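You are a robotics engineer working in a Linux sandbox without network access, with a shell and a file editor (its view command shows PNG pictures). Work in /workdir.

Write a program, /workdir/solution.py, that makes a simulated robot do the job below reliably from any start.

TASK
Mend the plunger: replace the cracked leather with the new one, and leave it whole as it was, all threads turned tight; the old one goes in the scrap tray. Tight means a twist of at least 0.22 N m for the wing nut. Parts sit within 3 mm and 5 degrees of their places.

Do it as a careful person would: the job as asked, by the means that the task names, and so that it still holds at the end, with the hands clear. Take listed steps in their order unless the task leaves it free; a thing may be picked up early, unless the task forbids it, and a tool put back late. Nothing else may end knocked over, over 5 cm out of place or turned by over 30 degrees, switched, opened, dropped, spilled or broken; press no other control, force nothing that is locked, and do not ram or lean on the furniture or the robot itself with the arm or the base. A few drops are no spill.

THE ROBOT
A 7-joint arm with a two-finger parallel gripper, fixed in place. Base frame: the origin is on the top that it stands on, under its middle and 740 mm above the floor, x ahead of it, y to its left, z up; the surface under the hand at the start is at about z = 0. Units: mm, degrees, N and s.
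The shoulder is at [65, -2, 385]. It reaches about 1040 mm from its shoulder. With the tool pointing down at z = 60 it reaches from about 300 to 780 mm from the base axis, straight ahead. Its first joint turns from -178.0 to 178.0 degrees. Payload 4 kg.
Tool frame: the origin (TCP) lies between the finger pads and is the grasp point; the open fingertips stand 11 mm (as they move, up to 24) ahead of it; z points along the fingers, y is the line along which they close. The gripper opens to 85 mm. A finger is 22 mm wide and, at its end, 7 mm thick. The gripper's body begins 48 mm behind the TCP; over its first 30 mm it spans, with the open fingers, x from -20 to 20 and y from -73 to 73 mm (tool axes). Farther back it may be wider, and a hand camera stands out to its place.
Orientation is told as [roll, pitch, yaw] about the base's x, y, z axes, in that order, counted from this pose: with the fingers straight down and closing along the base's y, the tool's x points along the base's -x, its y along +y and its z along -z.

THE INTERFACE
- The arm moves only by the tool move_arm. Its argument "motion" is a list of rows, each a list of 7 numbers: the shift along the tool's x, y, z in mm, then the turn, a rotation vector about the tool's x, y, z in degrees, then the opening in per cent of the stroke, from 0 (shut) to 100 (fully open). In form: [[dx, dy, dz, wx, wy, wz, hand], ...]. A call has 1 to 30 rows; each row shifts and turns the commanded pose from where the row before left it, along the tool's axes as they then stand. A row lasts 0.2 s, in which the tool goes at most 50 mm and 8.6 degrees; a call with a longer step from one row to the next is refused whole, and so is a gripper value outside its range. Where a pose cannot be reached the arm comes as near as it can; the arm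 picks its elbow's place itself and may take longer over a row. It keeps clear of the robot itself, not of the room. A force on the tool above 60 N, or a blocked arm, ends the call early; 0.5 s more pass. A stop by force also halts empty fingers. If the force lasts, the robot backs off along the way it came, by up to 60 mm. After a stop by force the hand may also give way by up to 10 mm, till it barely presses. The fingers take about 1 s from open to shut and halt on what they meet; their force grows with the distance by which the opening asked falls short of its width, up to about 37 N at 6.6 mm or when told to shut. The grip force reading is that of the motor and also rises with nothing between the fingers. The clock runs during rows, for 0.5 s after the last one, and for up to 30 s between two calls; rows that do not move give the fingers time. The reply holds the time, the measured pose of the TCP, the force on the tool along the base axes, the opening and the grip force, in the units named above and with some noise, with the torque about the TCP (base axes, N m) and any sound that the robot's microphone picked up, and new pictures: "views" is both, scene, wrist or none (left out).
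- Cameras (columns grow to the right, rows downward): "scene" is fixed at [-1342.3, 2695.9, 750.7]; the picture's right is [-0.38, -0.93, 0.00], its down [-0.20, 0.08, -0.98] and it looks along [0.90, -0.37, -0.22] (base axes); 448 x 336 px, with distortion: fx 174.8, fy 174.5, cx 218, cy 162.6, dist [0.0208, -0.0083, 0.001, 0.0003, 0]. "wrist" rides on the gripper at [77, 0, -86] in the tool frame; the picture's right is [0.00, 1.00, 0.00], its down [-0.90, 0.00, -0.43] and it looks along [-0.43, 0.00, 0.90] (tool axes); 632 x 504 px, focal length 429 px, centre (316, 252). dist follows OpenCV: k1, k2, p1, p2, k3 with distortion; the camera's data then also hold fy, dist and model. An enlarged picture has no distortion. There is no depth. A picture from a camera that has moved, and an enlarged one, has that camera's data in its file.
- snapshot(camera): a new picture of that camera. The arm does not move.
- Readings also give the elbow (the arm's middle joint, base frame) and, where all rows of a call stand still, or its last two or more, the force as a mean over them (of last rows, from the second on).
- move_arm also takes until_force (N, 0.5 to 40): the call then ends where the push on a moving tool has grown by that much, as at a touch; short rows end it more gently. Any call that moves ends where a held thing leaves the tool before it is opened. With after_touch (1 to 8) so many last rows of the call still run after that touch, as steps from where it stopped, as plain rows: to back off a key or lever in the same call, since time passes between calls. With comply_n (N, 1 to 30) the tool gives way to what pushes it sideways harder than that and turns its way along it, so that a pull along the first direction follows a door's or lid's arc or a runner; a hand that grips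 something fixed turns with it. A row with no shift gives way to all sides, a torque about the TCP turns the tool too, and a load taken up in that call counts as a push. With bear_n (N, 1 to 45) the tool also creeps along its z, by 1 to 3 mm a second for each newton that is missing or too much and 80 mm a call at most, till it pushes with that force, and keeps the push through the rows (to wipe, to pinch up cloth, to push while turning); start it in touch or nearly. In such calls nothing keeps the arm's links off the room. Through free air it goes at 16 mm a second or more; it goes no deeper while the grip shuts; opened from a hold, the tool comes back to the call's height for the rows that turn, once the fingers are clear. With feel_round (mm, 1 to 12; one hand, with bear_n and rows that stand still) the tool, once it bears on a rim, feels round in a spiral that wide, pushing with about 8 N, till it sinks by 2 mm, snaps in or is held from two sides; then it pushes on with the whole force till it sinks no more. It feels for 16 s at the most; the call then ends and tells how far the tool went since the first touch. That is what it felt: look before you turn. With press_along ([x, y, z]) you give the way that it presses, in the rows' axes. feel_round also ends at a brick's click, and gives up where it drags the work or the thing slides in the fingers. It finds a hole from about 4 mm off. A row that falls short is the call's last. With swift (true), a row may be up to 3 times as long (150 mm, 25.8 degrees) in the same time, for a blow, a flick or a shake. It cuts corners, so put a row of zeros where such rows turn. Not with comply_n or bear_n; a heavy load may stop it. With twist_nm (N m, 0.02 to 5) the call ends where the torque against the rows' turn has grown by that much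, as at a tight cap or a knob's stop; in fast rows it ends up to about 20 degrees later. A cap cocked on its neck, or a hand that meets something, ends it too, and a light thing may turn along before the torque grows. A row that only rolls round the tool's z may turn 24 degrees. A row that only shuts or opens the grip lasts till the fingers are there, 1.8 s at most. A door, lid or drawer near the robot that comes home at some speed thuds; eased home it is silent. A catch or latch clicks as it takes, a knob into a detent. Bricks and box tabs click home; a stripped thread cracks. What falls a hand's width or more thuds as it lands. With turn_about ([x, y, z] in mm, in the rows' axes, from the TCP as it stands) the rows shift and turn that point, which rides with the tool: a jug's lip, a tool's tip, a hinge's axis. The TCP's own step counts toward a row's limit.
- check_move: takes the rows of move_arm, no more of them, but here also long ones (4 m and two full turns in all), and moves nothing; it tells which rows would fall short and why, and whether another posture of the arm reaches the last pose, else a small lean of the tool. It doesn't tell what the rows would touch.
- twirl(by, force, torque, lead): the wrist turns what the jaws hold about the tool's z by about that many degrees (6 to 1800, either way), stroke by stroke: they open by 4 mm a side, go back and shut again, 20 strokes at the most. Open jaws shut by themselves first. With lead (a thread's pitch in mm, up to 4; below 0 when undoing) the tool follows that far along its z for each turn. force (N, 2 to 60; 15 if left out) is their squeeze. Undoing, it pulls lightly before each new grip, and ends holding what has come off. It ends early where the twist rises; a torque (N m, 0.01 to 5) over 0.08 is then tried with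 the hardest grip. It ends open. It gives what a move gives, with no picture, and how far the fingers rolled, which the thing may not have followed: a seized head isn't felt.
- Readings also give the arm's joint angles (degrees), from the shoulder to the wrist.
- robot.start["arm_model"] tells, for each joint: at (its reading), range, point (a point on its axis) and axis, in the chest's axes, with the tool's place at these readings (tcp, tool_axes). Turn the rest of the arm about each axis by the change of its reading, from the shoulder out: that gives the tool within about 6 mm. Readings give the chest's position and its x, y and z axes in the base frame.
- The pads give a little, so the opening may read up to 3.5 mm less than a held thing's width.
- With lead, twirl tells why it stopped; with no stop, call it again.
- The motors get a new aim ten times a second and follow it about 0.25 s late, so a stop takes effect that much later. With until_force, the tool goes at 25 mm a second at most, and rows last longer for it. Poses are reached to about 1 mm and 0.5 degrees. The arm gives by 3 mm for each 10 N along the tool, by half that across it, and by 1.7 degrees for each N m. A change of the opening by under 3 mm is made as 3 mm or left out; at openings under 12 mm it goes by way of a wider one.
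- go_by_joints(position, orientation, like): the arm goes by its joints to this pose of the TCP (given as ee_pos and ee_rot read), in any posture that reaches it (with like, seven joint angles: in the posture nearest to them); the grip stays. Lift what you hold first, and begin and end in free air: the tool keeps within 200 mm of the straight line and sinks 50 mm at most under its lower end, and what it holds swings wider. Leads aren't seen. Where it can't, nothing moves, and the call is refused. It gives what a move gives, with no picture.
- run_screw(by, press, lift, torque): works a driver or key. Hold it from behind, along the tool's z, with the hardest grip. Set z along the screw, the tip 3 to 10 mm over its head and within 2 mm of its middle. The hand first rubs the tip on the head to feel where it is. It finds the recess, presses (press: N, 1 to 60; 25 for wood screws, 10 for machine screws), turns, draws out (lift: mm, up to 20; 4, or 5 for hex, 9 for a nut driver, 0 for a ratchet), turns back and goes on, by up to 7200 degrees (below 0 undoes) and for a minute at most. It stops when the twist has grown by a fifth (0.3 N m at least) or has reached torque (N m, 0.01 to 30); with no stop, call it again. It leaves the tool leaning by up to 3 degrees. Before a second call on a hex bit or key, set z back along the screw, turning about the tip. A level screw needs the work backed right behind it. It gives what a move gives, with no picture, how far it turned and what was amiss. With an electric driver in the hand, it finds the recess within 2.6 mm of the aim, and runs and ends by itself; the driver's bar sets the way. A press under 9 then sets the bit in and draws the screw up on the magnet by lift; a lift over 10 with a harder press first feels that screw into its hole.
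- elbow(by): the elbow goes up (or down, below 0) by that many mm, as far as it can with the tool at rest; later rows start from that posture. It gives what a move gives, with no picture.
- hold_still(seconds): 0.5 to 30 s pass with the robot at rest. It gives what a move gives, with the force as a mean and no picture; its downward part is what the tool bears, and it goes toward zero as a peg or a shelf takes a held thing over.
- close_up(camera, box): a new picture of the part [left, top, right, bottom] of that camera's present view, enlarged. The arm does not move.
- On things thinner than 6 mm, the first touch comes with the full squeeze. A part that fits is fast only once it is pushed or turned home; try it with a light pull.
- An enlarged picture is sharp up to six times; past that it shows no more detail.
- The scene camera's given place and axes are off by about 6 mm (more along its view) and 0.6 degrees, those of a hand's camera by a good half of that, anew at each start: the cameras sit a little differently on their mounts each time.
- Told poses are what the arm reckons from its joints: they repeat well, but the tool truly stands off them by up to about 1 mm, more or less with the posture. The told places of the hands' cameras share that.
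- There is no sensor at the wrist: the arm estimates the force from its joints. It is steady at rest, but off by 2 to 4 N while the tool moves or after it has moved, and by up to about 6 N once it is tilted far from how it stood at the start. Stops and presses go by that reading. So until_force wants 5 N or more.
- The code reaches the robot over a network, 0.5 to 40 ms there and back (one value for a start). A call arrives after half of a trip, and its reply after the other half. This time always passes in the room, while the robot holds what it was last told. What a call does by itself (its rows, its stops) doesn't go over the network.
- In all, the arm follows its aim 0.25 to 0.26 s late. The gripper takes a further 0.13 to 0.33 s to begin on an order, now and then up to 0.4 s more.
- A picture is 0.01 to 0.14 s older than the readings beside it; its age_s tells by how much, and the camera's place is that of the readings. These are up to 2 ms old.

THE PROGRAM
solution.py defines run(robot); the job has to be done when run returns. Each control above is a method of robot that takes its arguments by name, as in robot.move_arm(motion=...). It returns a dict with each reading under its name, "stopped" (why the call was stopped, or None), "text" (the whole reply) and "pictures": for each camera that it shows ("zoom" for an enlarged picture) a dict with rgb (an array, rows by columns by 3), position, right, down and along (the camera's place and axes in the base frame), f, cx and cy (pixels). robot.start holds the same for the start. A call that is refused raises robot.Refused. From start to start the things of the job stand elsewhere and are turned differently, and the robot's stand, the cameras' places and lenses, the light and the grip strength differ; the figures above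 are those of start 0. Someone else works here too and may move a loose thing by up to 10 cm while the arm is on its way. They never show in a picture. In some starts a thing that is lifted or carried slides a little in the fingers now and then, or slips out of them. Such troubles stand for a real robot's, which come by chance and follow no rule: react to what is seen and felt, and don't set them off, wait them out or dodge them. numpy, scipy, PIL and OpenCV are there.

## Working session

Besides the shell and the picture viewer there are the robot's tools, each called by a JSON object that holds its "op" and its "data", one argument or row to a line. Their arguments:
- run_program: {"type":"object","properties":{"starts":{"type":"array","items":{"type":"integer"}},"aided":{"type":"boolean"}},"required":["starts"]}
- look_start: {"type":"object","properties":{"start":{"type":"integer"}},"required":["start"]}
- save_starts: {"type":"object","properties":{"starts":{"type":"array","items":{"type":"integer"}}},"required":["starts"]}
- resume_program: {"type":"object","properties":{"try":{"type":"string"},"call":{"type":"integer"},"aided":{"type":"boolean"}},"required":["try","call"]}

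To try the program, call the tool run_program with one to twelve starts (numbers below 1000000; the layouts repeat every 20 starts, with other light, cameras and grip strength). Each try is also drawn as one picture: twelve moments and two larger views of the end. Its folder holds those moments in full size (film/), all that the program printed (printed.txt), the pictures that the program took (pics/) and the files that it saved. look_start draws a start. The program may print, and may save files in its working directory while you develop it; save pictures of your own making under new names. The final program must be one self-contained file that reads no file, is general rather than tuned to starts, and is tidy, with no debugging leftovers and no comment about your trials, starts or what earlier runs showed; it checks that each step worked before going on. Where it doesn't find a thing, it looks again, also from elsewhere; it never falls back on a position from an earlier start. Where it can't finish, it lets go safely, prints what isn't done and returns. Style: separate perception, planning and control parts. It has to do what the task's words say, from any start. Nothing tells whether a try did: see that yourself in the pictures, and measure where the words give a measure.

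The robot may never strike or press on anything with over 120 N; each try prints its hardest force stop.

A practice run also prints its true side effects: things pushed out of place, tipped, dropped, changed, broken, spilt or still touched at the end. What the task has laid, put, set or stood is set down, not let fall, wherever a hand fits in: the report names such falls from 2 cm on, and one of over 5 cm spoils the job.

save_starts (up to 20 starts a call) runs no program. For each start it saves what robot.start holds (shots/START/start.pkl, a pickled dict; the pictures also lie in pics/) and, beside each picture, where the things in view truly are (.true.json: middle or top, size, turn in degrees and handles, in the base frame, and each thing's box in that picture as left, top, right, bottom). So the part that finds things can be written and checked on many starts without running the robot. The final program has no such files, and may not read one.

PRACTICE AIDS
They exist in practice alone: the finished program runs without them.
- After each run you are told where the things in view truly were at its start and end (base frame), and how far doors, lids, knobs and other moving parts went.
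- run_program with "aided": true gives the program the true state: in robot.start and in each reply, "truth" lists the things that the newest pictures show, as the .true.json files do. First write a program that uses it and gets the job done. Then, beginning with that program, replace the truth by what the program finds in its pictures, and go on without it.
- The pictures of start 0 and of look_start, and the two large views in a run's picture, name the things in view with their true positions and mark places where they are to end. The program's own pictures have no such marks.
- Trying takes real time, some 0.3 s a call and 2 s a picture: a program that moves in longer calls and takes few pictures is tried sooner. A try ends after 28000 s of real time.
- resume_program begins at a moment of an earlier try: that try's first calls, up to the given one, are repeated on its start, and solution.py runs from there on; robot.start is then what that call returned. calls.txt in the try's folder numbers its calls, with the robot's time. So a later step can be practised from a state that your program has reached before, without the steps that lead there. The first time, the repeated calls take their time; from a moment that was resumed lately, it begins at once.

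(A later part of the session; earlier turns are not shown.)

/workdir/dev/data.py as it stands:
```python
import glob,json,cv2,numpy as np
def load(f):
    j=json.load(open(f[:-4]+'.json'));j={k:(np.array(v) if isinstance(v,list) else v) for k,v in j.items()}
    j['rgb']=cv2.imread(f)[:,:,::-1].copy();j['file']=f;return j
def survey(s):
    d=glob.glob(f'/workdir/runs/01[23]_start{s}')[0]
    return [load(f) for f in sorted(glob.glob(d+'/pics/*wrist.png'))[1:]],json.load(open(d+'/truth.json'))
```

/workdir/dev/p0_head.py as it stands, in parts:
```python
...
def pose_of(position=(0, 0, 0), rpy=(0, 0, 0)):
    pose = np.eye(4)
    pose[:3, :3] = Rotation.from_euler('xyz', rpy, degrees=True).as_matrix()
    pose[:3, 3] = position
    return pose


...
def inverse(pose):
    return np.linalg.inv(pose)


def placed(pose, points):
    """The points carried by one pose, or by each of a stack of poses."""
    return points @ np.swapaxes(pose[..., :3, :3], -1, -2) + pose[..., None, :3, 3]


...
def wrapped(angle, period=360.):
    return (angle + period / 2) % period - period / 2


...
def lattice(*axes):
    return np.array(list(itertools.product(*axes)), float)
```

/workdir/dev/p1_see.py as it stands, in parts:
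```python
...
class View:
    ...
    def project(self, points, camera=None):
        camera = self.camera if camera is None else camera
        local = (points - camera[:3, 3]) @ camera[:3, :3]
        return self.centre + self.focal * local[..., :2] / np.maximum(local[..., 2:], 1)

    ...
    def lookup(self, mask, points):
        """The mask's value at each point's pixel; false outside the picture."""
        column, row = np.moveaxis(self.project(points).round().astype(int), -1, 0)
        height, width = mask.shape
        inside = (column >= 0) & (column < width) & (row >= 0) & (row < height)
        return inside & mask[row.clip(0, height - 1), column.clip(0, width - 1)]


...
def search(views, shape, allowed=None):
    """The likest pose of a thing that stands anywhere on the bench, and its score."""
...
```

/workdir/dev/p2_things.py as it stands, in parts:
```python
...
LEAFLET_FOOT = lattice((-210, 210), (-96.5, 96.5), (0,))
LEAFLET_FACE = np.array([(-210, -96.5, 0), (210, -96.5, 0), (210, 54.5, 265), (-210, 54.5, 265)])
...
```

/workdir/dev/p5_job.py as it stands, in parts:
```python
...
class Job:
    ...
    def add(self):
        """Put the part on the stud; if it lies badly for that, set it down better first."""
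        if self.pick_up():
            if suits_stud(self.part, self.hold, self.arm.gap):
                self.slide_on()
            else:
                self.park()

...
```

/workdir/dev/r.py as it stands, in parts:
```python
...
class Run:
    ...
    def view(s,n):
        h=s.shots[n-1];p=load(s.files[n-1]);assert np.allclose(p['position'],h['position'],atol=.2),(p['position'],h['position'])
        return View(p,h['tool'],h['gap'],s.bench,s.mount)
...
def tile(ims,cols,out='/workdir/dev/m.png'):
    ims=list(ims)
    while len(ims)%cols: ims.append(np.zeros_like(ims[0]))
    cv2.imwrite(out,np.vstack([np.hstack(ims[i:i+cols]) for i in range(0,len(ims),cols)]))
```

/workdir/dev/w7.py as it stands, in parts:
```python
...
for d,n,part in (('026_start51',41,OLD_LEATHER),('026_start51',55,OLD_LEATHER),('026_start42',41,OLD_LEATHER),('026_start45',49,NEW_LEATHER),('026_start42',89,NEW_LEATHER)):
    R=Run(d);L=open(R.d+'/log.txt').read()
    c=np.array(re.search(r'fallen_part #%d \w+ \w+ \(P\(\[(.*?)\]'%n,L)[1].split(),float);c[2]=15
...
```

View /workdir/dev/m.png

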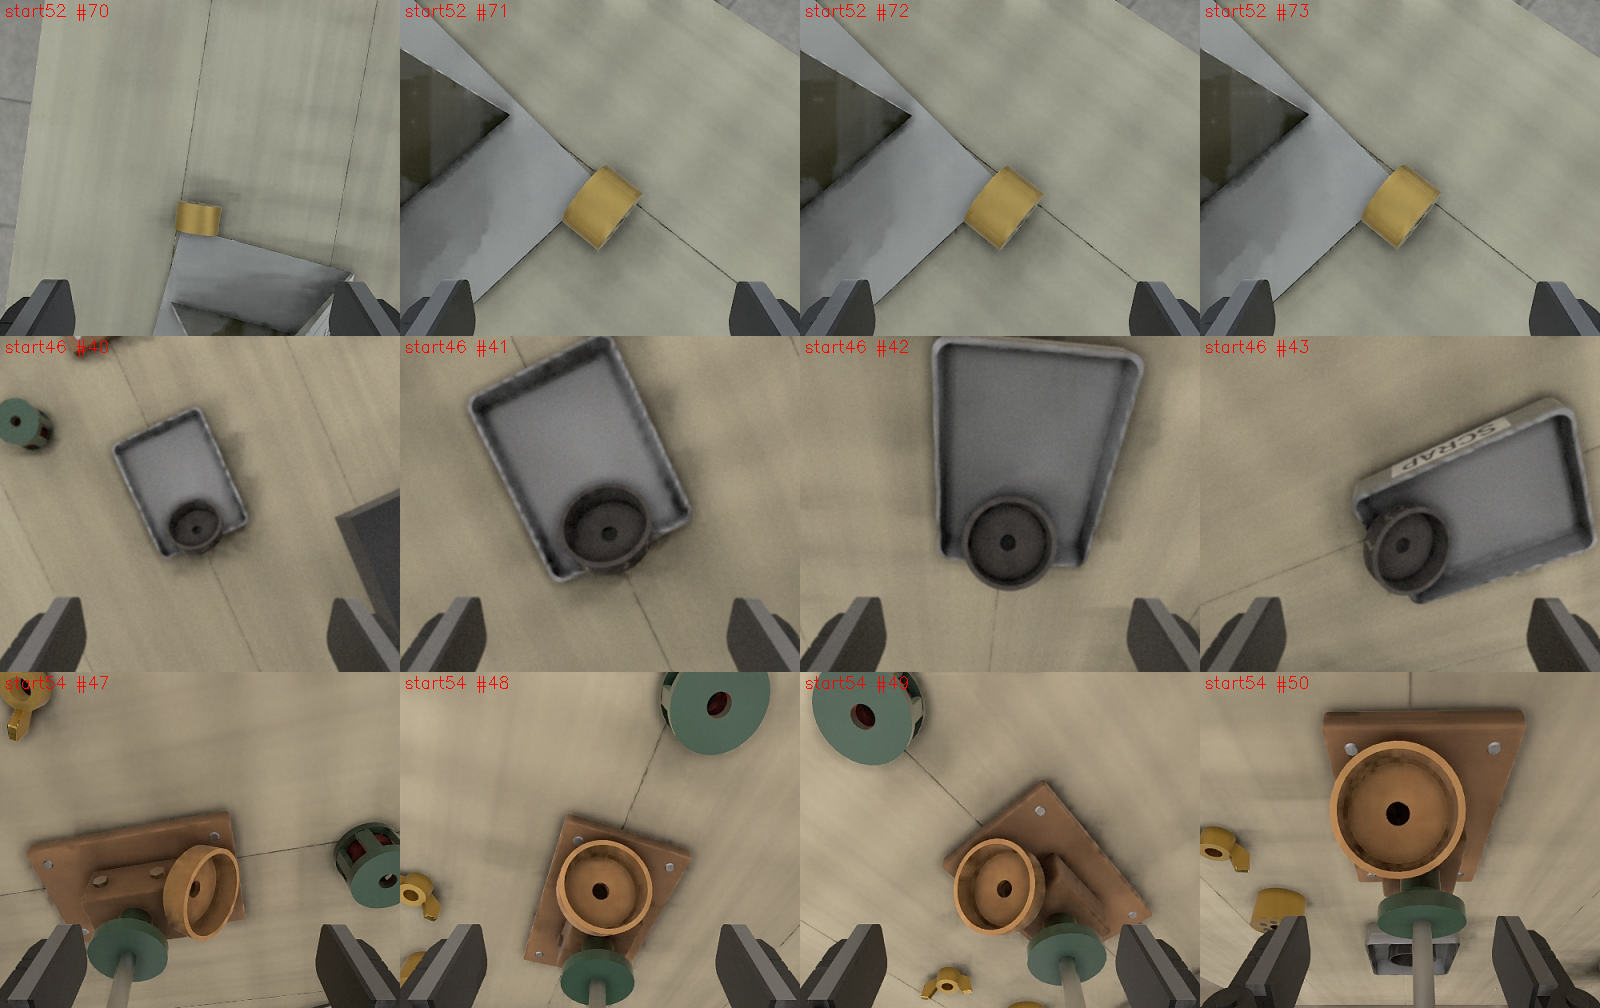

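```bash
cd /workdir; cat > dev/w9.py <<'E'
import sys;sys.path.insert(0,'dev')
from r import *
ims=[];c=[]
for d in sorted(glob.glob('/workdir/runs/02[467]_*')):
    R=Run(d.split('/')[-1]);T=[s['truth']['leaflet'] for s in R.shots if 'leaflet' in s['truth']]
    if not T: continue
    import re
    m=re.search(r'find_leaflet #\d+ P\(\[(.*?)\] tilt 0.0 yaw (-?\d+)',open(d+'/log.txt').read())
    if not m: continue
    e=np.array(m[1].split(),float);T=T[0];yaw=T['yaw']+(180 if abs(wrapped(T['yaw']-float(m[2])))>90 else 0)
    P=pose_of((*T['centre'][:2],0),(0,0,yaw));print(d[-7:],placed(inverse(P),e[None])[0,:2].round(),round(wrapped(float(m[2])-yaw)),end=' | ')
    for n,s in enumerate(R.shots[:110],1):
        eye=placed(inverse(P),np.array([s['position']]))[0]
        if eye[1]>60 or abs(eye[0])>330: c.append((d,n,P,eye))
out=[]
for d,n,P,eye in c[::2]:
    R=Run(d.split('/')[-1]);v=R.view(n);pts=placed(P,lattice((-210,0,210),(96,),(0,100)));vis=v.lookup(v.free,pts).mean()
    if vis>.6: out.append((vis+eye[1]/500,d,n,P))
out.sort(key=lambda x:-x[0]);seen=set()
for _,d,n,P in out:
    if d[-2:] in seen: continue
    seen.add(d[-2:]);v=Run(d.split('/')[-1]).view(n);im=np.ascontiguousarray(v._rgb[:,:,::-1])
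    for poly in (LEAFLET_FACE,LEAFLET_FOOT[[0,1,3,2]]): cv2.polylines(im,[v.project(placed(P,poly)).round().astype(np.int32)],True,(0,0,255),1)
    cv2.putText(im,'%s #%d'%(d[-11:],n),(4,16),0,.55,(0,0,255),1);ims.append(im)
    if len(ims)==4: break
tile(ims,2)
E
python3 dev/w9.py
```

```text
start20 [-0. -1.] 0 | start23 [3. 4.] 0 | start24 [-0.  6.] 0 | start26 [ 1. -3.] 0 | start27 [ 3. -3.] 0 | start29 [1. 2.] 0 | start32 [-3. -4.] -1 | start33 [-1.  0.] 0 | start34 [2. 2.] -1 | start35 [-0. -1.] -1 | start36 [-4. -4.] 0 | start37 [0. 1.] 0 | start40 [0. 1.] -1 | start41 [-1.  3.] 0 | start42 [-5.  2.] 0 | start45 [ 3. -3.] 0 | start48 [-7. -1.] -1 | start49 [-5.  3.] 0 | start50 [ 1. -0.] 0 | start51 [-4.  1.] -1 | start58 [-7.  3.] 0 | start59 [-5. -2.] -1 | start42 [-7.  2.] 0 | start43 [-3.  5.] 1 | start44 [-3.  3.] 0 | start46 [-1.  3.] 0 | start47 [-4. -2.] 0 | start51 [-5.  1.] 0 | start52 [-13.   4.] -1 | start53 [-1. -8.] 0 | start54 [-0.  2.] 0 | start55 [-1.  0.] 0 | 
```

View /workdir/dev/m.png

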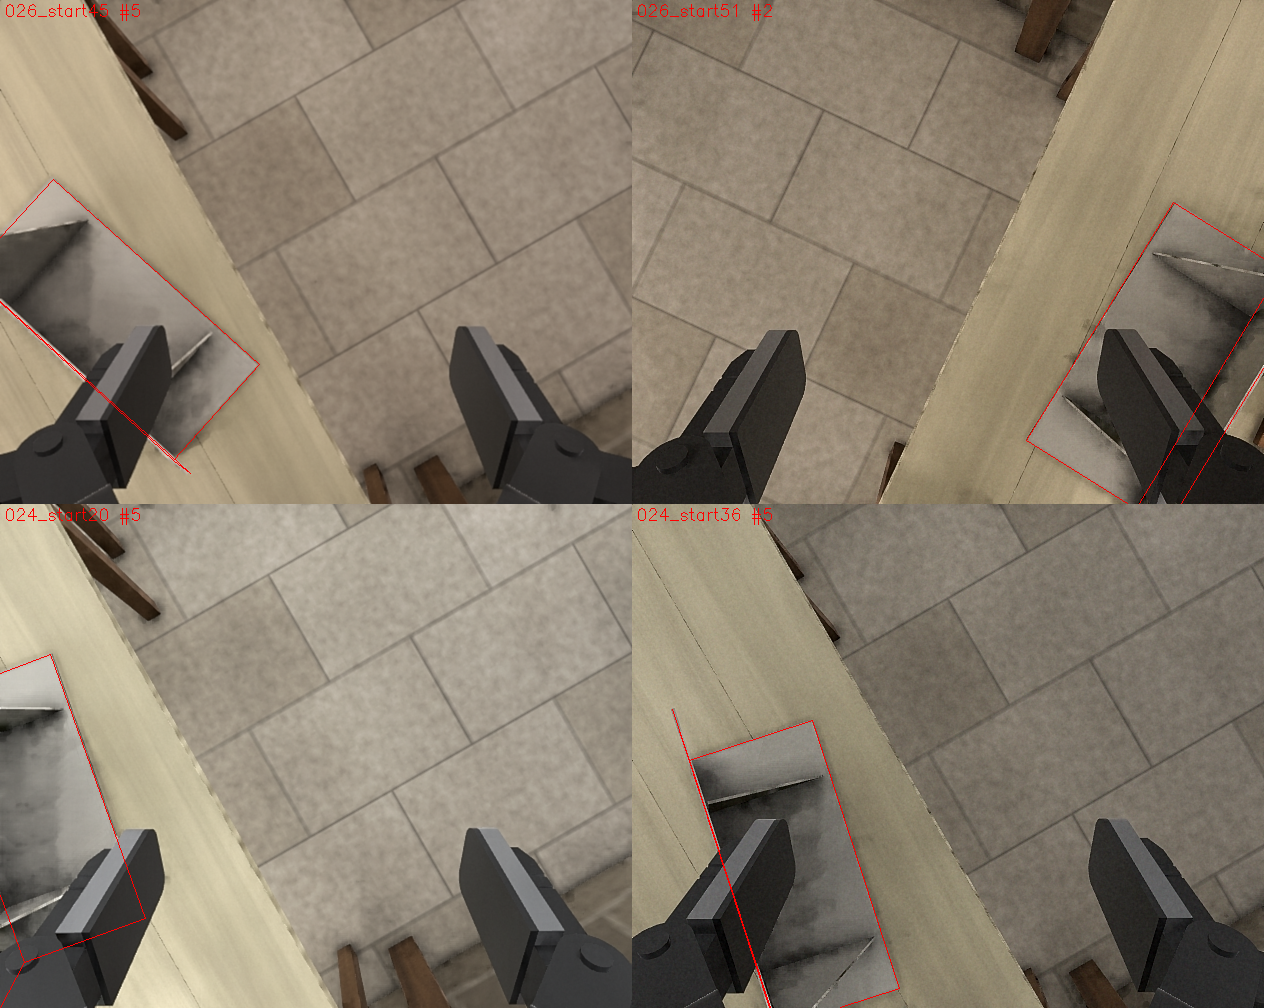

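```bash
cd /workdir; ls; ls dev; wc -l dev/p*.py; cat dev/build.sh
```

```text
__pycache__
dev
pics
runs
shots
solution.py
start0
build.sh
data.py
e1.py
e10.py
e10q.py
e11.py
e12.py
e2.py
e3.py
e4.py
e5.py
e6.py
e7.py
e8.py
e9.py
ins.py
last.sh
lib.py
m.png
m0.png
m1.png
mk.sh
mont.py
old
p0_head.py
p1_see.py
p2_things.py
p3_plan.py
p4_ctl.py
p5_job.py
p9_dev.py
r.py
sm.py
t1.py
t10.py
t11.py
t2.py
t3.py
t4.py
t5.py
t6.py
t7.py
t8.py
t9.py
u1.py
u2.py
u3.py
u4.py
u5.py
u6.py
u7.py
u8.py
v1.py
w1.py
w2.py
w3.py
w4.py
w5.py
w6.py
w7.py
w8.py
w9.py
x1.py
x2.py
x3.py
x4.py
x5.py
  140 dev/p0_head.py
  249 dev/p1_see.py
  274 dev/p2_things.py
  330 dev/p3_plan.py
  139 dev/p4_ctl.py
  608 dev/p5_job.py
   87 dev/p9_dev.py
 1827 total
#!/bin/bash
# dev/build.sh [final]
cd /workdir; if [ "$1" = final ]; then cat dev/p[0-5]_*.py > solution.py; else cat dev/p[0-5]_*.py dev/p9_dev.py $2 > solution.py; fi; python3 -m py_compile solution.py && wc -l solution.py
```

```bash
cd /workdir; cat dev/p0_head.py dev/p1_see.py
```

```text
"""Mend the pump plunger: swap its cracked cup leather for the new one.

The wing nut, the valve cage and the brass ring come off the stud and are parked on
the bench, the cracked leather goes into the scrap tray, and the stack is built up
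again on the new leather and screwed tight.

Units are mm, degrees, N and N m. A pose is a 4 x 4 matrix in the robot's base frame.
"""
import collections
import contextlib
import itertools

import cv2
import numpy as np
from scipy.optimize import least_squares, minimize
from scipy.spatial import cKDTree
from scipy.spatial.transform import Rotation


class Trouble(Exception):
    """A step cannot be finished."""


class NoWay(Trouble):
    """None of the poses that would serve can be reached."""


# ======================================================================== geometry

UP = np.array([0., 0., 1.])
TOOL_DOWN = np.diag([-1., 1., -1., 1.])
CAMERA_IN_TOOL = np.array([77., 0., -86.])


def pose_of(position=(0, 0, 0), rpy=(0, 0, 0)):
    pose = np.eye(4)
    pose[:3, :3] = Rotation.from_euler('xyz', rpy, degrees=True).as_matrix()
    pose[:3, 3] = position
    return pose


def tool_pose(position, yaw, lean=0., roll=0.):
    """Fingers down, turned by yaw; a positive lean lifts the camera's side."""
    return pose_of(position, (roll, lean, yaw)) @ TOOL_DOWN


def tool_angles(pose):
    """Roll, lean and yaw of a tool pose."""
    return Rotation.from_matrix((pose @ TOOL_DOWN)[:3, :3]).as_euler('xyz', degrees=True)


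def twist_pose(twist):
    """Pose of a shift and a rotation vector."""
    pose = np.eye(4)
    pose[:3, :3] = Rotation.from_rotvec(twist[3:], degrees=True).as_matrix()
    pose[:3, 3] = twist[:3]
    return pose


def twist_of(pose):
    return np.r_[pose[:3, 3], Rotation.from_matrix(pose[:3, :3]).as_rotvec(degrees=True)]


def level_poses(xy, yaws):
    """A stack of upright poses on the bench."""
    poses = np.tile(np.eye(4), (len(xy), 1, 1))
    cos, sin = np.cos(np.radians(yaws)), np.sin(np.radians(yaws))
    poses[:, 0, 0], poses[:, 0, 1], poses[:, 1, 0], poses[:, 1, 1] = cos, -sin, sin, cos
    poses[:, :2, 3] = xy
    return poses


def inverse(pose):
    return np.linalg.inv(pose)


def placed(pose, points):
    """The points carried by one pose, or by each of a stack of poses."""
    return points @ np.swapaxes(pose[..., :3, :3], -1, -2) + pose[..., None, :3, 3]


def shifted(pose, shift):
    return pose_of(shift) @ pose


def raised(pose, height):
    return shifted(pose, height * UP)


def wrapped(angle, period=360.):
    return (angle + period / 2) % period - period / 2


def bearing(vector):
    return np.degrees(np.arctan2(vector[1], vector[0]))


def heading(angle):
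    return np.array([np.cos(np.radians(angle)), np.sin(np.radians(angle)), 0.])


def tilt_of(pose):
    return np.degrees(np.arccos(np.clip(pose[..., 2, 2], -1, 1)))


def unit(vectors):
    return vectors / (np.linalg.norm(vectors, axis=-1, keepdims=True) + 1e-12)


def angle_about(axes, first, second):
    """Row by row, the angle from the first vector to the second about the axis."""
    return np.degrees(np.arctan2((axes * np.cross(first, second)).sum(1), (first * second).sum(1)))


def excess(value, limit):
    return np.maximum(value - limit, 0)


def circle(radius, z, count=24, centre=(0, 0)):
    angle = (np.arange(count) + .5) * 2 * np.pi / count
    return np.c_[centre[0] + radius * np.cos(angle), centre[1] + radius * np.sin(angle),
                 np.full(count, float(z))]


def polygon(corners, spacing):
    """Points along the sides of a closed polygon."""
    corners = np.asarray(corners, float)
    return np.vstack([np.linspace(a, b, int(np.ceil(np.linalg.norm(b - a) / spacing)), False)
                      for a, b in zip(corners, np.roll(corners, -1, 0))])


def rectangle(half_x, half_y, z, spacing):
    return polygon([(half_x, half_y, z), (-half_x, half_y, z),
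                    (-half_x, -half_y, z), (half_x, -half_y, z)], spacing)


def lattice(*axes):
    return np.array(list(itertools.product(*axes)), float)


# ====================================================================== perception

# Tests on a pixel's red and blue (log ratios to green) and its log brightness, all three
# counted from the bench's own, which takes out the light and the camera's colour cast.
COLOURS = {
    'bench': lambda r, b, v: (np.hypot(r - .005, b + .015) < .05) & (v > -1),
    'warm': lambda r, b, v: b < .1,
    'cool': lambda r, b, v: b > .1,
    'paper': lambda r, b, v: (np.hypot(r + .04, b - .135) < .04) & (v > -.6),
    'steel': lambda r, b, v: (np.hypot(r + .08, b - .21) < .05) & (v > -.75),
    'bright': lambda r, b, v: (np.hypot(r + .04, b - .17) < .13) & (v > -.6),
    'green': lambda r, b, v: (r < -.15) & (b < .15) & (v < -.3),
    'red': lambda r, b, v: r > .5,
    'brass': lambda r, b, v: (b < -.18) & (r > .02) & (r < -.5 * b + .02) & (r < .33),
    'tan': lambda r, b, v: (b < -.24) & (r > .2) & (r > -.5 * b + .02),
    'brown': lambda r, b, v: (r > .18) & (r < .4) & (b > -.25) & (b < -.03),
    'black': lambda r, b, v: (np.hypot(r, b - .15) < .15) & (v < -.9),
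}


def log_colour(rgb):
    logs = np.log(cv2.GaussianBlur(rgb.astype(np.float32), (0, 0), 1) + 4)
    return np.dstack([logs[..., 0] - logs[..., 1], logs[..., 2] - logs[..., 1], logs.mean(2)])


def bench_colour(pictures):
    """The yellowest of the colours that fill much of the pictures."""
    pixels = np.vstack([log_colour(p['rgb'])[:300:3, ::3].reshape(-1, 3) for p in pictures])
    seeds = pixels[::37]
    share = cKDTree(pixels[:, :2]).query_ball_point(seeds[:, :2], .03, return_length=True)
    common = seeds[share > .3 * share.max()]
    colour = common[np.argmin(common[:, 1])]
    for _ in range(5):
        colour = np.median(pixels[np.linalg.norm(pixels[:, :2] - colour[:2], axis=1) < .04], 0)
    return colour


def finger_reach(gap):
    """How far the fingertips stand ahead of the TCP at this opening."""
    return np.interp(gap, [0, 21, 45, 58, 85], [24, 23.5, 21.3, 19, 11])


class View:
    """A wrist picture, with the camera's pose and the picture's colour classes."""

    def __init__(self, picture, tool, gap, bench, mount=None):
        self.tool = tool
        self.told = np.eye(4)
        axes = np.array([picture['right'], picture['down'], picture['along']]).T
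        self.told[:3, :3] = Rotation.from_matrix(axes).as_matrix()
        self.told[:3, 3] = picture['position']
        self.camera = self.told if mount is None else self.told @ mount
        self.focal = picture['f']
        self.centre = np.array([picture['cx'], picture['cy']]) - .5
        self.image = cv2.GaussianBlur(picture['rgb'].astype(np.float32), (0, 0), .7)
        self.bench = bench
        self.free = np.ones(self.image.shape[:2], bool)
        self._rgb, self._masks = picture['rgb'], {}
        self._leave_out_fingers(gap, slack=4 if mount is None else .5)

    @property
    def eye(self):
        return self.camera[:3, 3]

    def _leave_out_fingers(self, gap, slack):
        inner, tip = gap / 2 - slack, finger_reach(gap) + slack
        pad = lattice((-11 - slack, 11 + slack), (inner, gap / 2 + 8 + slack), (tip, tip - 40))
        back = lattice((-13, 13), (inner + 3, gap / 2 + 22 + slack), (tip - 24, -50))
        link = lattice((-20, 20), (inner + 8, 95), (tip - 46, -55))
        for side, block in itertools.product((1, -1), (pad, back, link)):
            self.leave_out(placed(self.tool, block * (1, side, 1)))

    def leave_out(self, points):
        """Count the part of the picture that these points span as unseen."""
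        corners = self.project(points).clip(-2e4, 2e4).round().astype(np.int32)
        covered = np.zeros(self.free.shape, np.uint8)
        cv2.fillConvexPoly(covered, cv2.convexHull(corners), 1)
        self.free, self._masks = self.free & (covered == 0), {}

    def mask(self, colours):
        """Where the picture has one of these colours (names parted by blanks)."""
        if colours not in self._masks:
            channels = np.moveaxis(log_colour(self._rgb) - self.bench, 2, 0)
            tests = [COLOURS[name](*channels) for name in colours.split()]
            self._masks[colours] = np.any(tests, 0) & self.free
        return self._masks[colours]

    def project(self, points, camera=None):
        camera = self.camera if camera is None else camera
        local = (points - camera[:3, 3]) @ camera[:3, :3]
        return self.centre + self.focal * local[..., :2] / np.maximum(local[..., 2:], 1)

    def unproject(self, pixels, z):
        """Where the rays through the pixels come down to the height z."""
        rays = np.c_[(pixels - self.centre) / self.focal, np.ones(len(pixels))]
        rays = rays @ self.camera[:3, :3].T
        return self.eye + rays * (z - self.eye[2]) / np.minimum(rays[:, 2:], -.05)

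    def lookup(self, mask, points):
        """The mask's value at each point's pixel; false outside the picture."""
        column, row = np.moveaxis(self.project(points).round().astype(int), -1, 0)
        height, width = mask.shape
        inside = (column >= 0) & (column < width) & (row >= 0) & (row < height)
        return inside & mask[row.clip(0, height - 1), column.clip(0, width - 1)]


def rim(radius, z, face, side=0, centre=(0, 0), count=None):
    """Edge samples of a circle: point, tangent and the normals of the two faces that meet.

    face is +1 or -1 as the flat face looks up or down, side is 1 on an outer wall."""
    points = circle(radius, z, count or int(12 + 2 * radius), centre)
    radial = (points - (*centre, z)) / radius
    flat = np.tile(face * UP, (len(points), 1))
    return np.stack([points, np.cross(UP, radial), flat, radial if side else flat], 1)


class Shape:
    """A thing's looks, in its own frame.

    probes: (colours, points) that show these colours; the first probe's first point is
    the anchor from which a search starts. rims: its edges. walls: (radius, bottom, top)
    of round walls, whose outlines are edges too. bends: rims so blunt that they show only
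    in outline. period: its turn symmetry, 0 if round. grain: the step of a search."""

    def __init__(self, probes, rims=(), walls=(), bends=(), period=0, grain=6):
        self.probes, self.walls, self.period, self.grain = probes, walls, period, grain
        self.rims = np.concatenate([np.zeros((0, 4, 3)), *rims, *bends])
        self.blunt = np.arange(len(self.rims)) >= sum(map(len, rims))

    def edges(self, pose, eye):
        """Points and tangents of the edges that face the eye, in the thing's frame."""
        eye = placed(inverse(pose), eye[None])[0]
        faces = np.einsum('nkd,nd->nk', self.rims[:, 2:], eye - self.rims[:, 0]) > 0
        facing = faces.any(1) & ~(self.blunt & faces.all(1))
        points, tangents = [self.rims[facing, 0]], [self.rims[facing, 1]]
        for radius, bottom, top in self.walls:
            if np.hypot(*eye[:2]) > 1.3 * radius:
                spread = np.degrees(np.arccos(radius / np.hypot(*eye[:2])))
                heights = np.arange(bottom + 1.5, top - 1, 2.5)[:, None] * UP
                for side in (1, -1):
                    points.append(radius * heading(bearing(eye) + side * spread) + heights)
                    tangents.append(np.tile(UP, (len(heights), 1)))
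        return np.vstack(points), np.vstack(tangents)


def likeness(views, shape, poses):
    """For each pose, how well the probes meet their colours: 0 to 1."""
    score = np.ones(len(poses))
    for colours, points in shape.probes:
        world = placed(poses, points)
        hits = sum(view.lookup(view.mask(colours), world).mean(1) for view in views)
        seen = sum(view.lookup(view.free, world).mean(1) for view in views)
        score *= (hits + .02) / (np.maximum(seen, .7) + .02)
    return score ** (1 / len(shape.probes))


def align(views, shape, pose, reach, turn=0.):
    """The likest pose near this one, shifted along the bench and turned about the vertical."""
    while True:
        steps = np.linspace(-1, 1, 7)
        trials = lattice(steps * reach, steps * reach, steps * turn if turn else (0,))
        poses = level_poses(trials[:, :2] + pose[:2, 3], trials[:, 2])
        scores = likeness(views, shape, poses @ shifted(pose, -pose[:3, 3] * (1, 1, 0)))
        best = trials[scores > scores.max() - .01].mean(0)
        pose = pose_of((*(best[:2] + pose[:2, 3]), 0), (0, 0, best[2])) @ shifted(
            pose, -pose[:3, 3] * (1, 1, 0))
        if reach < shape.grain / 2:
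            return pose, likeness(views, shape, pose[None])[0]
        reach, turn = reach / 2, turn / 2


def search(views, shape, allowed=None):
    """The likest pose of a thing that stands anywhere on the bench, and its score."""
    colours, (anchor, *_) = shape.probes[0]
    spots = np.vstack([view.unproject(np.argwhere(view.mask(colours))[::3, ::-1], anchor[2])
                       for view in views])[:, :2]
    spots = np.unique((spots / shape.grain).round(), axis=0) * shape.grain
    spots = spots[np.hypot(*spots.T) < 1200]
    if allowed is not None and len(spots):
        spots = spots[allowed(spots)]
    if not len(spots):
        return None, 0.
    step = 10 if shape.period else 0
    yaws = np.arange(0, shape.period, step) if step else (0,)
    trials = [level_poses(spots, yaw) @ pose_of(-anchor * (1, 1, 0)) for yaw in yaws]
    scores = np.concatenate([likeness(views, shape, poses) for poses in trials])
    trials = np.concatenate(trials)[np.argsort(-scores)[:4]]
    return best_of(align(views, shape, pose, shape.grain, step) for pose in trials)


def best_of(findings):
    return max(findings, key=lambda finding: finding[1], default=(None, 0.))


def edge_offsets(view, points, tangents, reach):
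    """For each model point: how its pixel moves across the edge as the point moves, how
    many pixels away the picture's edge lies, and how clear that edge is."""
    pixels = view.project(points)
    along = view.project(points + .1 * tangents) - pixels
    normals = along[:, ::-1] * (1, -1) / (np.linalg.norm(along, axis=1)[:, None] + 1e-9)
    slopes = np.stack([((view.project(points + .01 * axis) - pixels) * normals).sum(1) / .01
                       for axis in np.eye(3)], 1)
    span = max(reach * np.median(np.linalg.norm(slopes, axis=1)), 1.5)
    steps = np.arange(-np.ceil(2 * span) - 2, np.ceil(2 * span) + 3) / 2
    grid = (pixels[:, None] + steps[:, None] * normals[:, None]).astype(np.float32)
    profile = cv2.remap(view.image, grid[..., 0], grid[..., 1], cv2.INTER_CUBIC,
                        borderMode=cv2.BORDER_REPLICATE)
    contrast = np.linalg.norm(profile[:, 2:] - profile[:, :-2], axis=2)
    before, middle, after = contrast[:, :-2], contrast[:, 1:-1], contrast[:, 2:]
    peaks = np.sqrt(middle) * ((middle >= before) & (middle > after))
    peaks = peaks * np.exp(-.5 * (steps[2:-2] / span) ** 2)
    pick = (np.arange(len(points)), peaks.argmax(1))
    bend = np.minimum(before[pick] + after[pick] - 2 * middle[pick], -1e-6)
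    offsets = steps[2:-2][pick[1]] + np.clip((before[pick] - after[pick]) / bend / 4, -.25, .25)
    clearness = np.clip((middle[pick] - 2.5) / 6, 0, 1) * (peaks[pick] > 0)
    return slopes, offsets, clearness


def fit_edges(views, shape, pose, play, axes=np.eye(3), reach=2.5):
    """Fit a pose to the pictures' edges. play is the spread allowed for the three shifts
    and three turns along axes. Returns the pose and the share of the edges that were met."""
    start, twist, play = pose, np.zeros(6), np.maximum(play, 1e-3)
    about = np.eye(4)
    about[:3, :3], about[:3, 3] = axes, placed(pose, shape.rims[:, 0]).mean(0)
    for reach in np.geomspace(reach, .5, 5):
        rows, offsets, clearness = [], [], []
        for view in views:
            points, tangents = shape.edges(pose, view.eye)
            points, tangents = placed(pose, points), tangents @ pose[:3, :3].T
            seen = view.lookup(view.free, points)
            if seen.sum() > 5:
                slopes, away, clear = edge_offsets(view, points[seen], tangents[seen], reach)
                turns = np.radians(np.cross(points[seen] - about[:3, 3], slopes))
                rows.append(np.c_[slopes @ axes, turns @ axes])
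                offsets.append(away)
                clearness.append(clear)
        if not rows:
            return start, 0.
        rows, offsets, clearness = np.vstack(rows), np.hstack(offsets), np.hstack(clearness)
        step = np.zeros(6)
        for scale in np.geomspace(max(2 * np.median(abs(offsets)), .5), .5, 6):
            weights = clearness / (1 + ((offsets - rows @ step) / scale) ** 2) ** 2
            step = np.linalg.solve(rows.T * weights @ rows + np.diag(play ** -2.),
                                   rows.T * weights @ offsets - twist / play ** 2)
        twist = twist + step
        pose = about @ twist_pose(twist) @ inverse(about) @ start
    return pose, np.mean(clearness * (abs(offsets - rows @ step) < .8))
```

```bash
cd /workdir; cat dev/p2_things.py
```

```text
# ---------------------------------------------------------------- what things look like

STUD_TIP = 157.
LEAFLET_FOOT = lattice((-210, 210), (-96.5, 96.5), (0,))
LEAFLET_FACE = np.array([(-210, -96.5, 0), (210, -96.5, 0), (210, 54.5, 265), (-210, 54.5, 265)])
TRAY_HALF, TRAY_HEIGHT, TRAY_FLOOR = (65., 50.), 25., 4.
PLATE_HALF, PLATE_TOP = (70., 45.), 10.
SCREWS = lattice((-58.1, 58.1), (-33.1, 33.1), (10.7,))
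WINGS = np.array([(13, 0, 8), (13, 0, 16), (17, 0, 22), (20.5, 0, 12), (21.5, 0, 20.5)])
WINGS = np.vstack([WINGS, WINGS * (-1, 1, 1)])

TRAY = Shape(
    [('steel', np.vstack([(45, 0, TRAY_FLOOR), rectangle(45, 30, TRAY_FLOOR, 25)])),
     ('cool', rectangle(59, 44, TRAY_HEIGHT, 15)), ('warm', rectangle(69, 54, TRAY_HEIGHT, 15))],
    period=360, grain=8)
PLUNGER = Shape(
    [('green', circle(17, 143, 10)[[2, 1, 3, 6, 7, 8]]), ('brass', circle(8, STUD_TIP, 8)),
     ('brown', rectangle(65, 40, PLATE_TOP, 25)), ('bench', rectangle(80, 55, 5, 30))],
    period=360)
SCREW = Shape([('bright', circle(2, 0, 8)), ('brown', circle(6.5, 0, 12))],
              [rim(3.6, 0, 1)], grain=2)
HEAD = Shape(
    [('brass', circle(8, STUD_TIP, 16)), ('bright', circle(2, STUD_TIP, 8))],
    [rim(10.5, STUD_TIP, 1), rim(5.35, STUD_TIP, 1), rim(22.5, 143, 1)], grain=2)


def find_leaflet(views):
    """Pose of the standing leaflet whose outline covers the most paper and the least bench."""
    gains = [(view.mask('paper') * 1. - 2 * view.mask('bench'))[::4, ::4] for view in views]
    paper = np.vstack([view.unproject(np.argwhere(view.mask('paper'))[::20, ::-1], 120)
                       for view in views])
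    if len(paper) < 200:
        return None

    def loss(place):
        pose, total = level_poses(place[None, :2], place[2] / 3)[0], 0.
        for view, gain in zip(views, gains):
            outline = np.zeros(gain.shape, np.uint8)
            for piece in (LEAFLET_FOOT, LEAFLET_FACE):
                corners = (4 * view.project(placed(pose, piece))).clip(-3e4, 3e4).astype(np.int32)
                cv2.fillConvexPoly(outline, cv2.convexHull(corners), 1, shift=4)
            total -= gain[outline > 0].sum()
        return total

    fits = []
    for yaw in range(0, 360, 30):
        start = np.r_[np.median(paper[:, :2], 0), 3 * yaw]
        options = dict(initial_simplex=start + 50 * np.eye(4, 3), xatol=2, fatol=20)
        fits.append(minimize(loss, start, method='Nelder-Mead', options=options))
    x, y, yaw = min(fits, key=lambda fit: fit.fun).x
    return pose_of((x, y, 0), (0, 0, yaw / 3))


class Part:
    """A loose part, in a frame under its middle with z along its bore.

    seat: the height of its underside on the stud. grip: the TCP's place in its frame for
    work on the stud, as (toward the wrist, up), and leans: the tool's leans that suit it.
    squeeze: the opening to ask for when holding it; a soft part goes oval under that.
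    rights_itself: the tilt from which it falls back onto its underside. reversible: either
    end may be up."""

    def __init__(self, name, colours, inside, rims, wall, seat, grip, leans=(0,), squeeze=0.,
                 rights_itself=25, reversible=False, bends=(), period=0):
        self.name, self.colours, self.seat = name, colours, seat
        self.grip, self.leans, self.squeeze, self.soft = grip, leans, squeeze, squeeze > 0
        self.rights_itself, self.reversible = rights_itself, reversible
        self.radius, self.waist = wall[0], (wall[1] + wall[2]) / 2
        self.shape = Shape([(colours, inside)], rims, [wall], bends, period, grain=3)
        self.body = np.vstack([self.shape.rims[::3, 0], circle(self.radius, self.waist, 16)])
        self.span = np.hypot(self.body[:, 0], self.body[:, 1]).max()
        self.opening = 2 * self.span + 12
        self.middle = self.body[:, 2].max() / 2 * UP

    def lowest(self, pose):
        return placed(pose, self.body)[..., 2].min(-1)

    def centre(self, pose):
        return placed(pose, self.middle[None])[0]

    def width(self, hold):
        """Its extent along the line on which the fingers close."""
        return np.ptp(placed(hold, self.body)[:, 1])


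def tube(radius, bore, height):
    return [rim(radius, height, 1, 1), rim(bore, height, 1), rim(radius, 0, -1, 1)]


def wing_edges():
    outline = np.array([(10.5, 0, 3.7), (22.2, 0, 9.7), (23.6, 0, 22), (16.1, 0, 24), (10, 0, 15)])
    for end, side in itertools.product((1, -1), (1, -1)):
        for a, b in zip(outline[:-1] * (end, 1, 1), outline[1:] * (end, 1, 1)):
            tangent = (b - a) / np.linalg.norm(b - a)
            normals = (0, side, 0), np.cross((0, end, 0), tangent)
            yield np.array([(point + (0, 2.5 * side, 0), tangent, *normals)
                            for point in np.linspace(a, b, 7)[1:-1]])


def cup_leather(name, colours, reversible):
    inside = np.vstack([circle(14, 4, 8), circle(27, 18, 16), circle(26, 4, 12)])
    rims = [rim(29.2, 19.1, 1, 1), rim(26.05, 19.1, 1), rim(5.6, 4.1, 1, count=32),
            rim(25, 0, -1, count=36), rim(5.6, 0, -1, count=32)]
    return Part(name, colours, inside, rims, (29.1, 4, 19), seat=75, grip=(3, 24.5),
                leans=(38, 46, 54), squeeze=49, rights_itself=74, reversible=reversible,
                bends=[rim(28.8, 4.4, -1, 1, count=36)])


NUT = Part('wing nut', 'brass', np.vstack([circle(8.5, 13, 8), circle(8.5, 1.5, 8), WINGS]),
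           [*tube(10.5, 5.35, 14), rim(5.35, 0, -1), *wing_edges()], (10.5, 0, 14),
           seat=143, grip=(0, 26), period=180)
CAGE = Part('valve cage', 'green red', np.vstack([circle(20.5, 34, 16), circle(20.5, 2, 16)]),
            tube(22.6, 5.5, 36), (22.6, 0, 36), seat=107, grip=(0, 31))
RING = Part('brass ring', 'brass', np.vstack([circle(20.5, 26, 16), circle(20.5, 2, 16)]),
            [*tube(22.6, 5.55, 28), rim(5.55, 0, -1)], (22.6, 0, 28),
            seat=79, grip=(0, 38.5), reversible=True)
OLD_LEATHER = cup_leather('cracked leather', 'black', reversible=True)
NEW_LEATHER = cup_leather('new leather', 'tan', reversible=False)
LEATHER_ON_BENCH = Shape([*NEW_LEATHER.shape.probes, ('bench steel', circle(38, 10, 16))])


def overturned(part, pose):
    """The pose with the part's two ends changed round."""
    return pose @ pose_of(2 * part.middle, (180, 0, 0))


def cage_as_seen(views, pose):
    """The cage's pose, overturned if need be: its top is closed and green, while the red
    valve shows at its open bottom and low in its windows."""
    evidence = 0.
    for view, (end, z) in itertools.product(views, ((1, 36), (-1, 0))):
        face, inner = (placed(pose, circle(12, z - end * depth)) for depth in (0, 11))
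        facing = excess(end * pose[:3, 2] @ unit(view.eye - face.mean(0)), .25)
        green, red, valve = (view.lookup(view.mask(colour), points).mean() for colour, points
                             in (('green', face), ('red', face), ('red', inner)))
        evidence += end * (facing * (green - 2 * red) - .3 * valve)
    return overturned(CAGE, pose) if evidence < -.02 else pose


def calibrate(views, plunger):
    """The camera's offset on its mount and the plunger's pose, from views round the plunger."""
    screws, heads = [], []
    for view in views:
        head, score = align([view], HEAD, plunger, 16)
        head, fit = fit_edges([view], HEAD, head, (3, 3, 4, 0, 0, 0), reach=1.5)
        if score < .7 or fit < .4:
            continue
        tip = placed(head, STUD_TIP * UP[None])
        heads.append((view, placed(inverse(view.camera), tip)[0]))
        for screw in SCREWS:
            place, score = align([view], SCREW, plunger @ pose_of(screw), 14)
            place, fit = fit_edges([view], SCREW, place, (2, 2, 0, 0, 0, 0), reach=1.5)
            if score > .8 and fit > .4:
                screws.append((view, screw, view.project(place[:3, 3])))
    if len(heads) < 3 or len(screws) < 4:
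        return None

    def model(x):
        return twist_pose(x[:6]), shifted(plunger @ pose_of(rpy=(0, 0, x[8])), (*x[6:8], 0))

    def errors(x):
        mount, stand = model(x)
        terms = [.4 * x[:6] / (3, 3, 3, .3, .3, .3)]
        for view, screw, pixel in screws:
            terms.append(.5 * (view.project(placed(stand, screw[None])[0], view.told @ mount) - pixel))
        for view, seen in heads:
            tip = placed(inverse(view.told @ mount) @ stand, STUD_TIP * UP[None])[0]
            terms.append(view.focal * (tip[:2] / tip[2] - seen[:2] / seen[2]))
            terms.append([100 * (tip[2] / seen[2] - 1)])
        return np.concatenate(terms)

    fit = least_squares(errors, np.zeros(9), loss='soft_l1', f_scale=.5)
    return model(fit.x) if np.median(abs(fit.fun)) < .8 else None


def settle_part(view, part, pose, reach):
    """Pose of a part that has moved along the bench by up to reach, and how well it fits."""
    turn = 12 if part.shape.period or tilt_of(pose) > 10 else 0
    pose, score = align([view], part.shape, pose, reach, turn)
    if score < .7:
        return pose, 0.
    starts = (shifted(pose, shift) for shift in lattice((-2, 0, 2), (-2, 0, 2), (0,)))
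    pose, fit = best_of(fit_edges([view], part.shape, start, (3, 3, 0, 0, 0, turn / 2), reach=1.5)
                        for start in starts)
    return cage_as_seen([view], pose) if part is CAGE else pose, fit


def spots_of(view, part):
    """Where the view shows patches of the part's colour and of about its size."""
    mask = cv2.morphologyEx(view.mask(part.colours).astype(np.uint8), cv2.MORPH_CLOSE,
                            np.ones((5, 5)))
    _, _, stats, pixels = cv2.connectedComponentsWithStats(mask)
    spots = view.unproject(pixels[1:], 15)
    depths = (spots - view.eye) @ view.camera[:3, 2]
    sizes = stats[1:, cv2.CC_STAT_AREA] * (depths / view.focal) ** 2 / (np.pi * part.radius ** 2)
    return spots[(sizes > .25) & (sizes < 3.5)]


def fallen_part(views, part, spot):
    """Pose of a part that lies in any attitude near the spot, and how well it fits."""
    steps = np.arange(-56, 57, 3.5)
    voxels = spot + lattice(steps, steps, steps + 8)
    votes = sum(view.lookup(view.mask(part.colours), voxels) * 1.
                - view.lookup(view.free & ~view.mask(part.colours), voxels) * 3 for view in views)
    if votes.max() < 2:
        return None, 0.
    voxels = voxels[votes >= min(votes.max(), 2)]
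    centre = spot
    for _ in range(4):
        distances = np.linalg.norm(voxels - centre, axis=1)
        centre = voxels[distances < distances.min() + 1.3 * part.span].mean(0)

    spins = range(0, part.shape.period, 20) or (0,)
    angles = [(spin, tilt, around) for tilt in range(0, 181, 15) for spin in spins
              for around in np.linspace(0, 360, int(24 * np.sin(np.radians(tilt))) + 1, False)]
    turns = np.tile(np.eye(4), (len(angles), 1, 1))
    turns[:, :3, :3] = Rotation.from_euler('zyz', angles, degrees=True).as_matrix()
    shifts = lattice((0, -3, 3), (0, -3, 3), (0, -3, 3, -6, 6))
    trials = np.array([shifted(turns @ pose_of(-part.middle), centre + shift) for shift in shifts])
    scores = np.array([likeness(views, part.shape, poses) for poses in trials])
    scores -= .002 * np.linalg.norm(shifts, axis=1)[:, None] + (part.lowest(trials) < -4)
    starts = [trials[scores[:, k].argmax(), k] for k in np.argsort(-scores.max(0))[:30]]

    def fitted(start):
        return fit_edges(views, part.shape, start, (3, 3, 3, 8, 8, 8), reach=2.5)

    pose, fit = best_of(map(fitted, starts))
    for _ in range(2):
        pose, fit = best_of(fitted(shifted(pose, shift)) for shift in shifts if abs(shift[2]) < 4)
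    pose, fit = best_of([(pose, fit), fitted(overturned(part, pose))])
    if part is CAGE:
        pose = cage_as_seen(views, pose)
    return pose, fit * (likeness(views, part.shape, pose[None])[0] > .7)


def part_on_stud(view, part, plunger, heights):
    """Pose of a part that sits on the stud at about one of these heights, and its fit."""
    yaws = np.arange(0, part.shape.period or 1, 3)
    turned = level_poses(np.zeros((len(yaws), 2)), yaws)
    findings = []
    for z in heights:
        scores = likeness([view], part.shape, raised(plunger, z) @ turned)
        best = np.radians(2 * yaws[scores > scores.max() - .04])
        yaw = np.degrees(np.angle(np.exp(1j * best).sum())) / 2
        start = raised(plunger, z) @ pose_of(rpy=(0, 0, yaw))
        findings.append(fit_edges([view], part.shape, start, (.3, .3, 3, 0, 0, 5), reach=1.5))
    pose, fit = best_of(findings)
    return pose, fit * (likeness([view], part.shape, pose[None])[0] > .6)


def part_in_hand(view, part, hold, gap):
    """The held part's pose in the tool's frame, starting from the last known, and its fit."""
    across = hold[1, :3]
    oval = np.eye(4)
    if part.soft:
        oval[:3, :3] += (min((gap + 1.7) / 58.4, 1) - 1) * np.outer(across, across)

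    def fitted(start):
        pose, fit = fit_edges([view], part.shape, view.tool @ start @ oval,
                              (2, .7, 2, 1, 3, 0), view.tool[:3, :3], reach=1.5)
        return inverse(view.tool) @ pose @ inverse(oval), fit

    found = fitted(hold)
    if found[1] > .7:
        return found
    steps = np.arange(-12, 13, 2.)
    slides = lattice(steps, (0,), steps, (0,), range(-30, 31, 6), (0,))
    pads = pose_of((0, 0, 10))
    starts = np.array([pads @ twist_pose(slide) @ inverse(pads) @ hold for slide in slides])
    scores = likeness([view], part.shape, view.tool @ starts @ oval)
    scores -= .002 * np.linalg.norm(slides / (1, 1, 1, 3, 3, 3), axis=1)
    return best_of([found] + [fitted(start) for start in starts[np.argsort(-scores)[:80]]])
```

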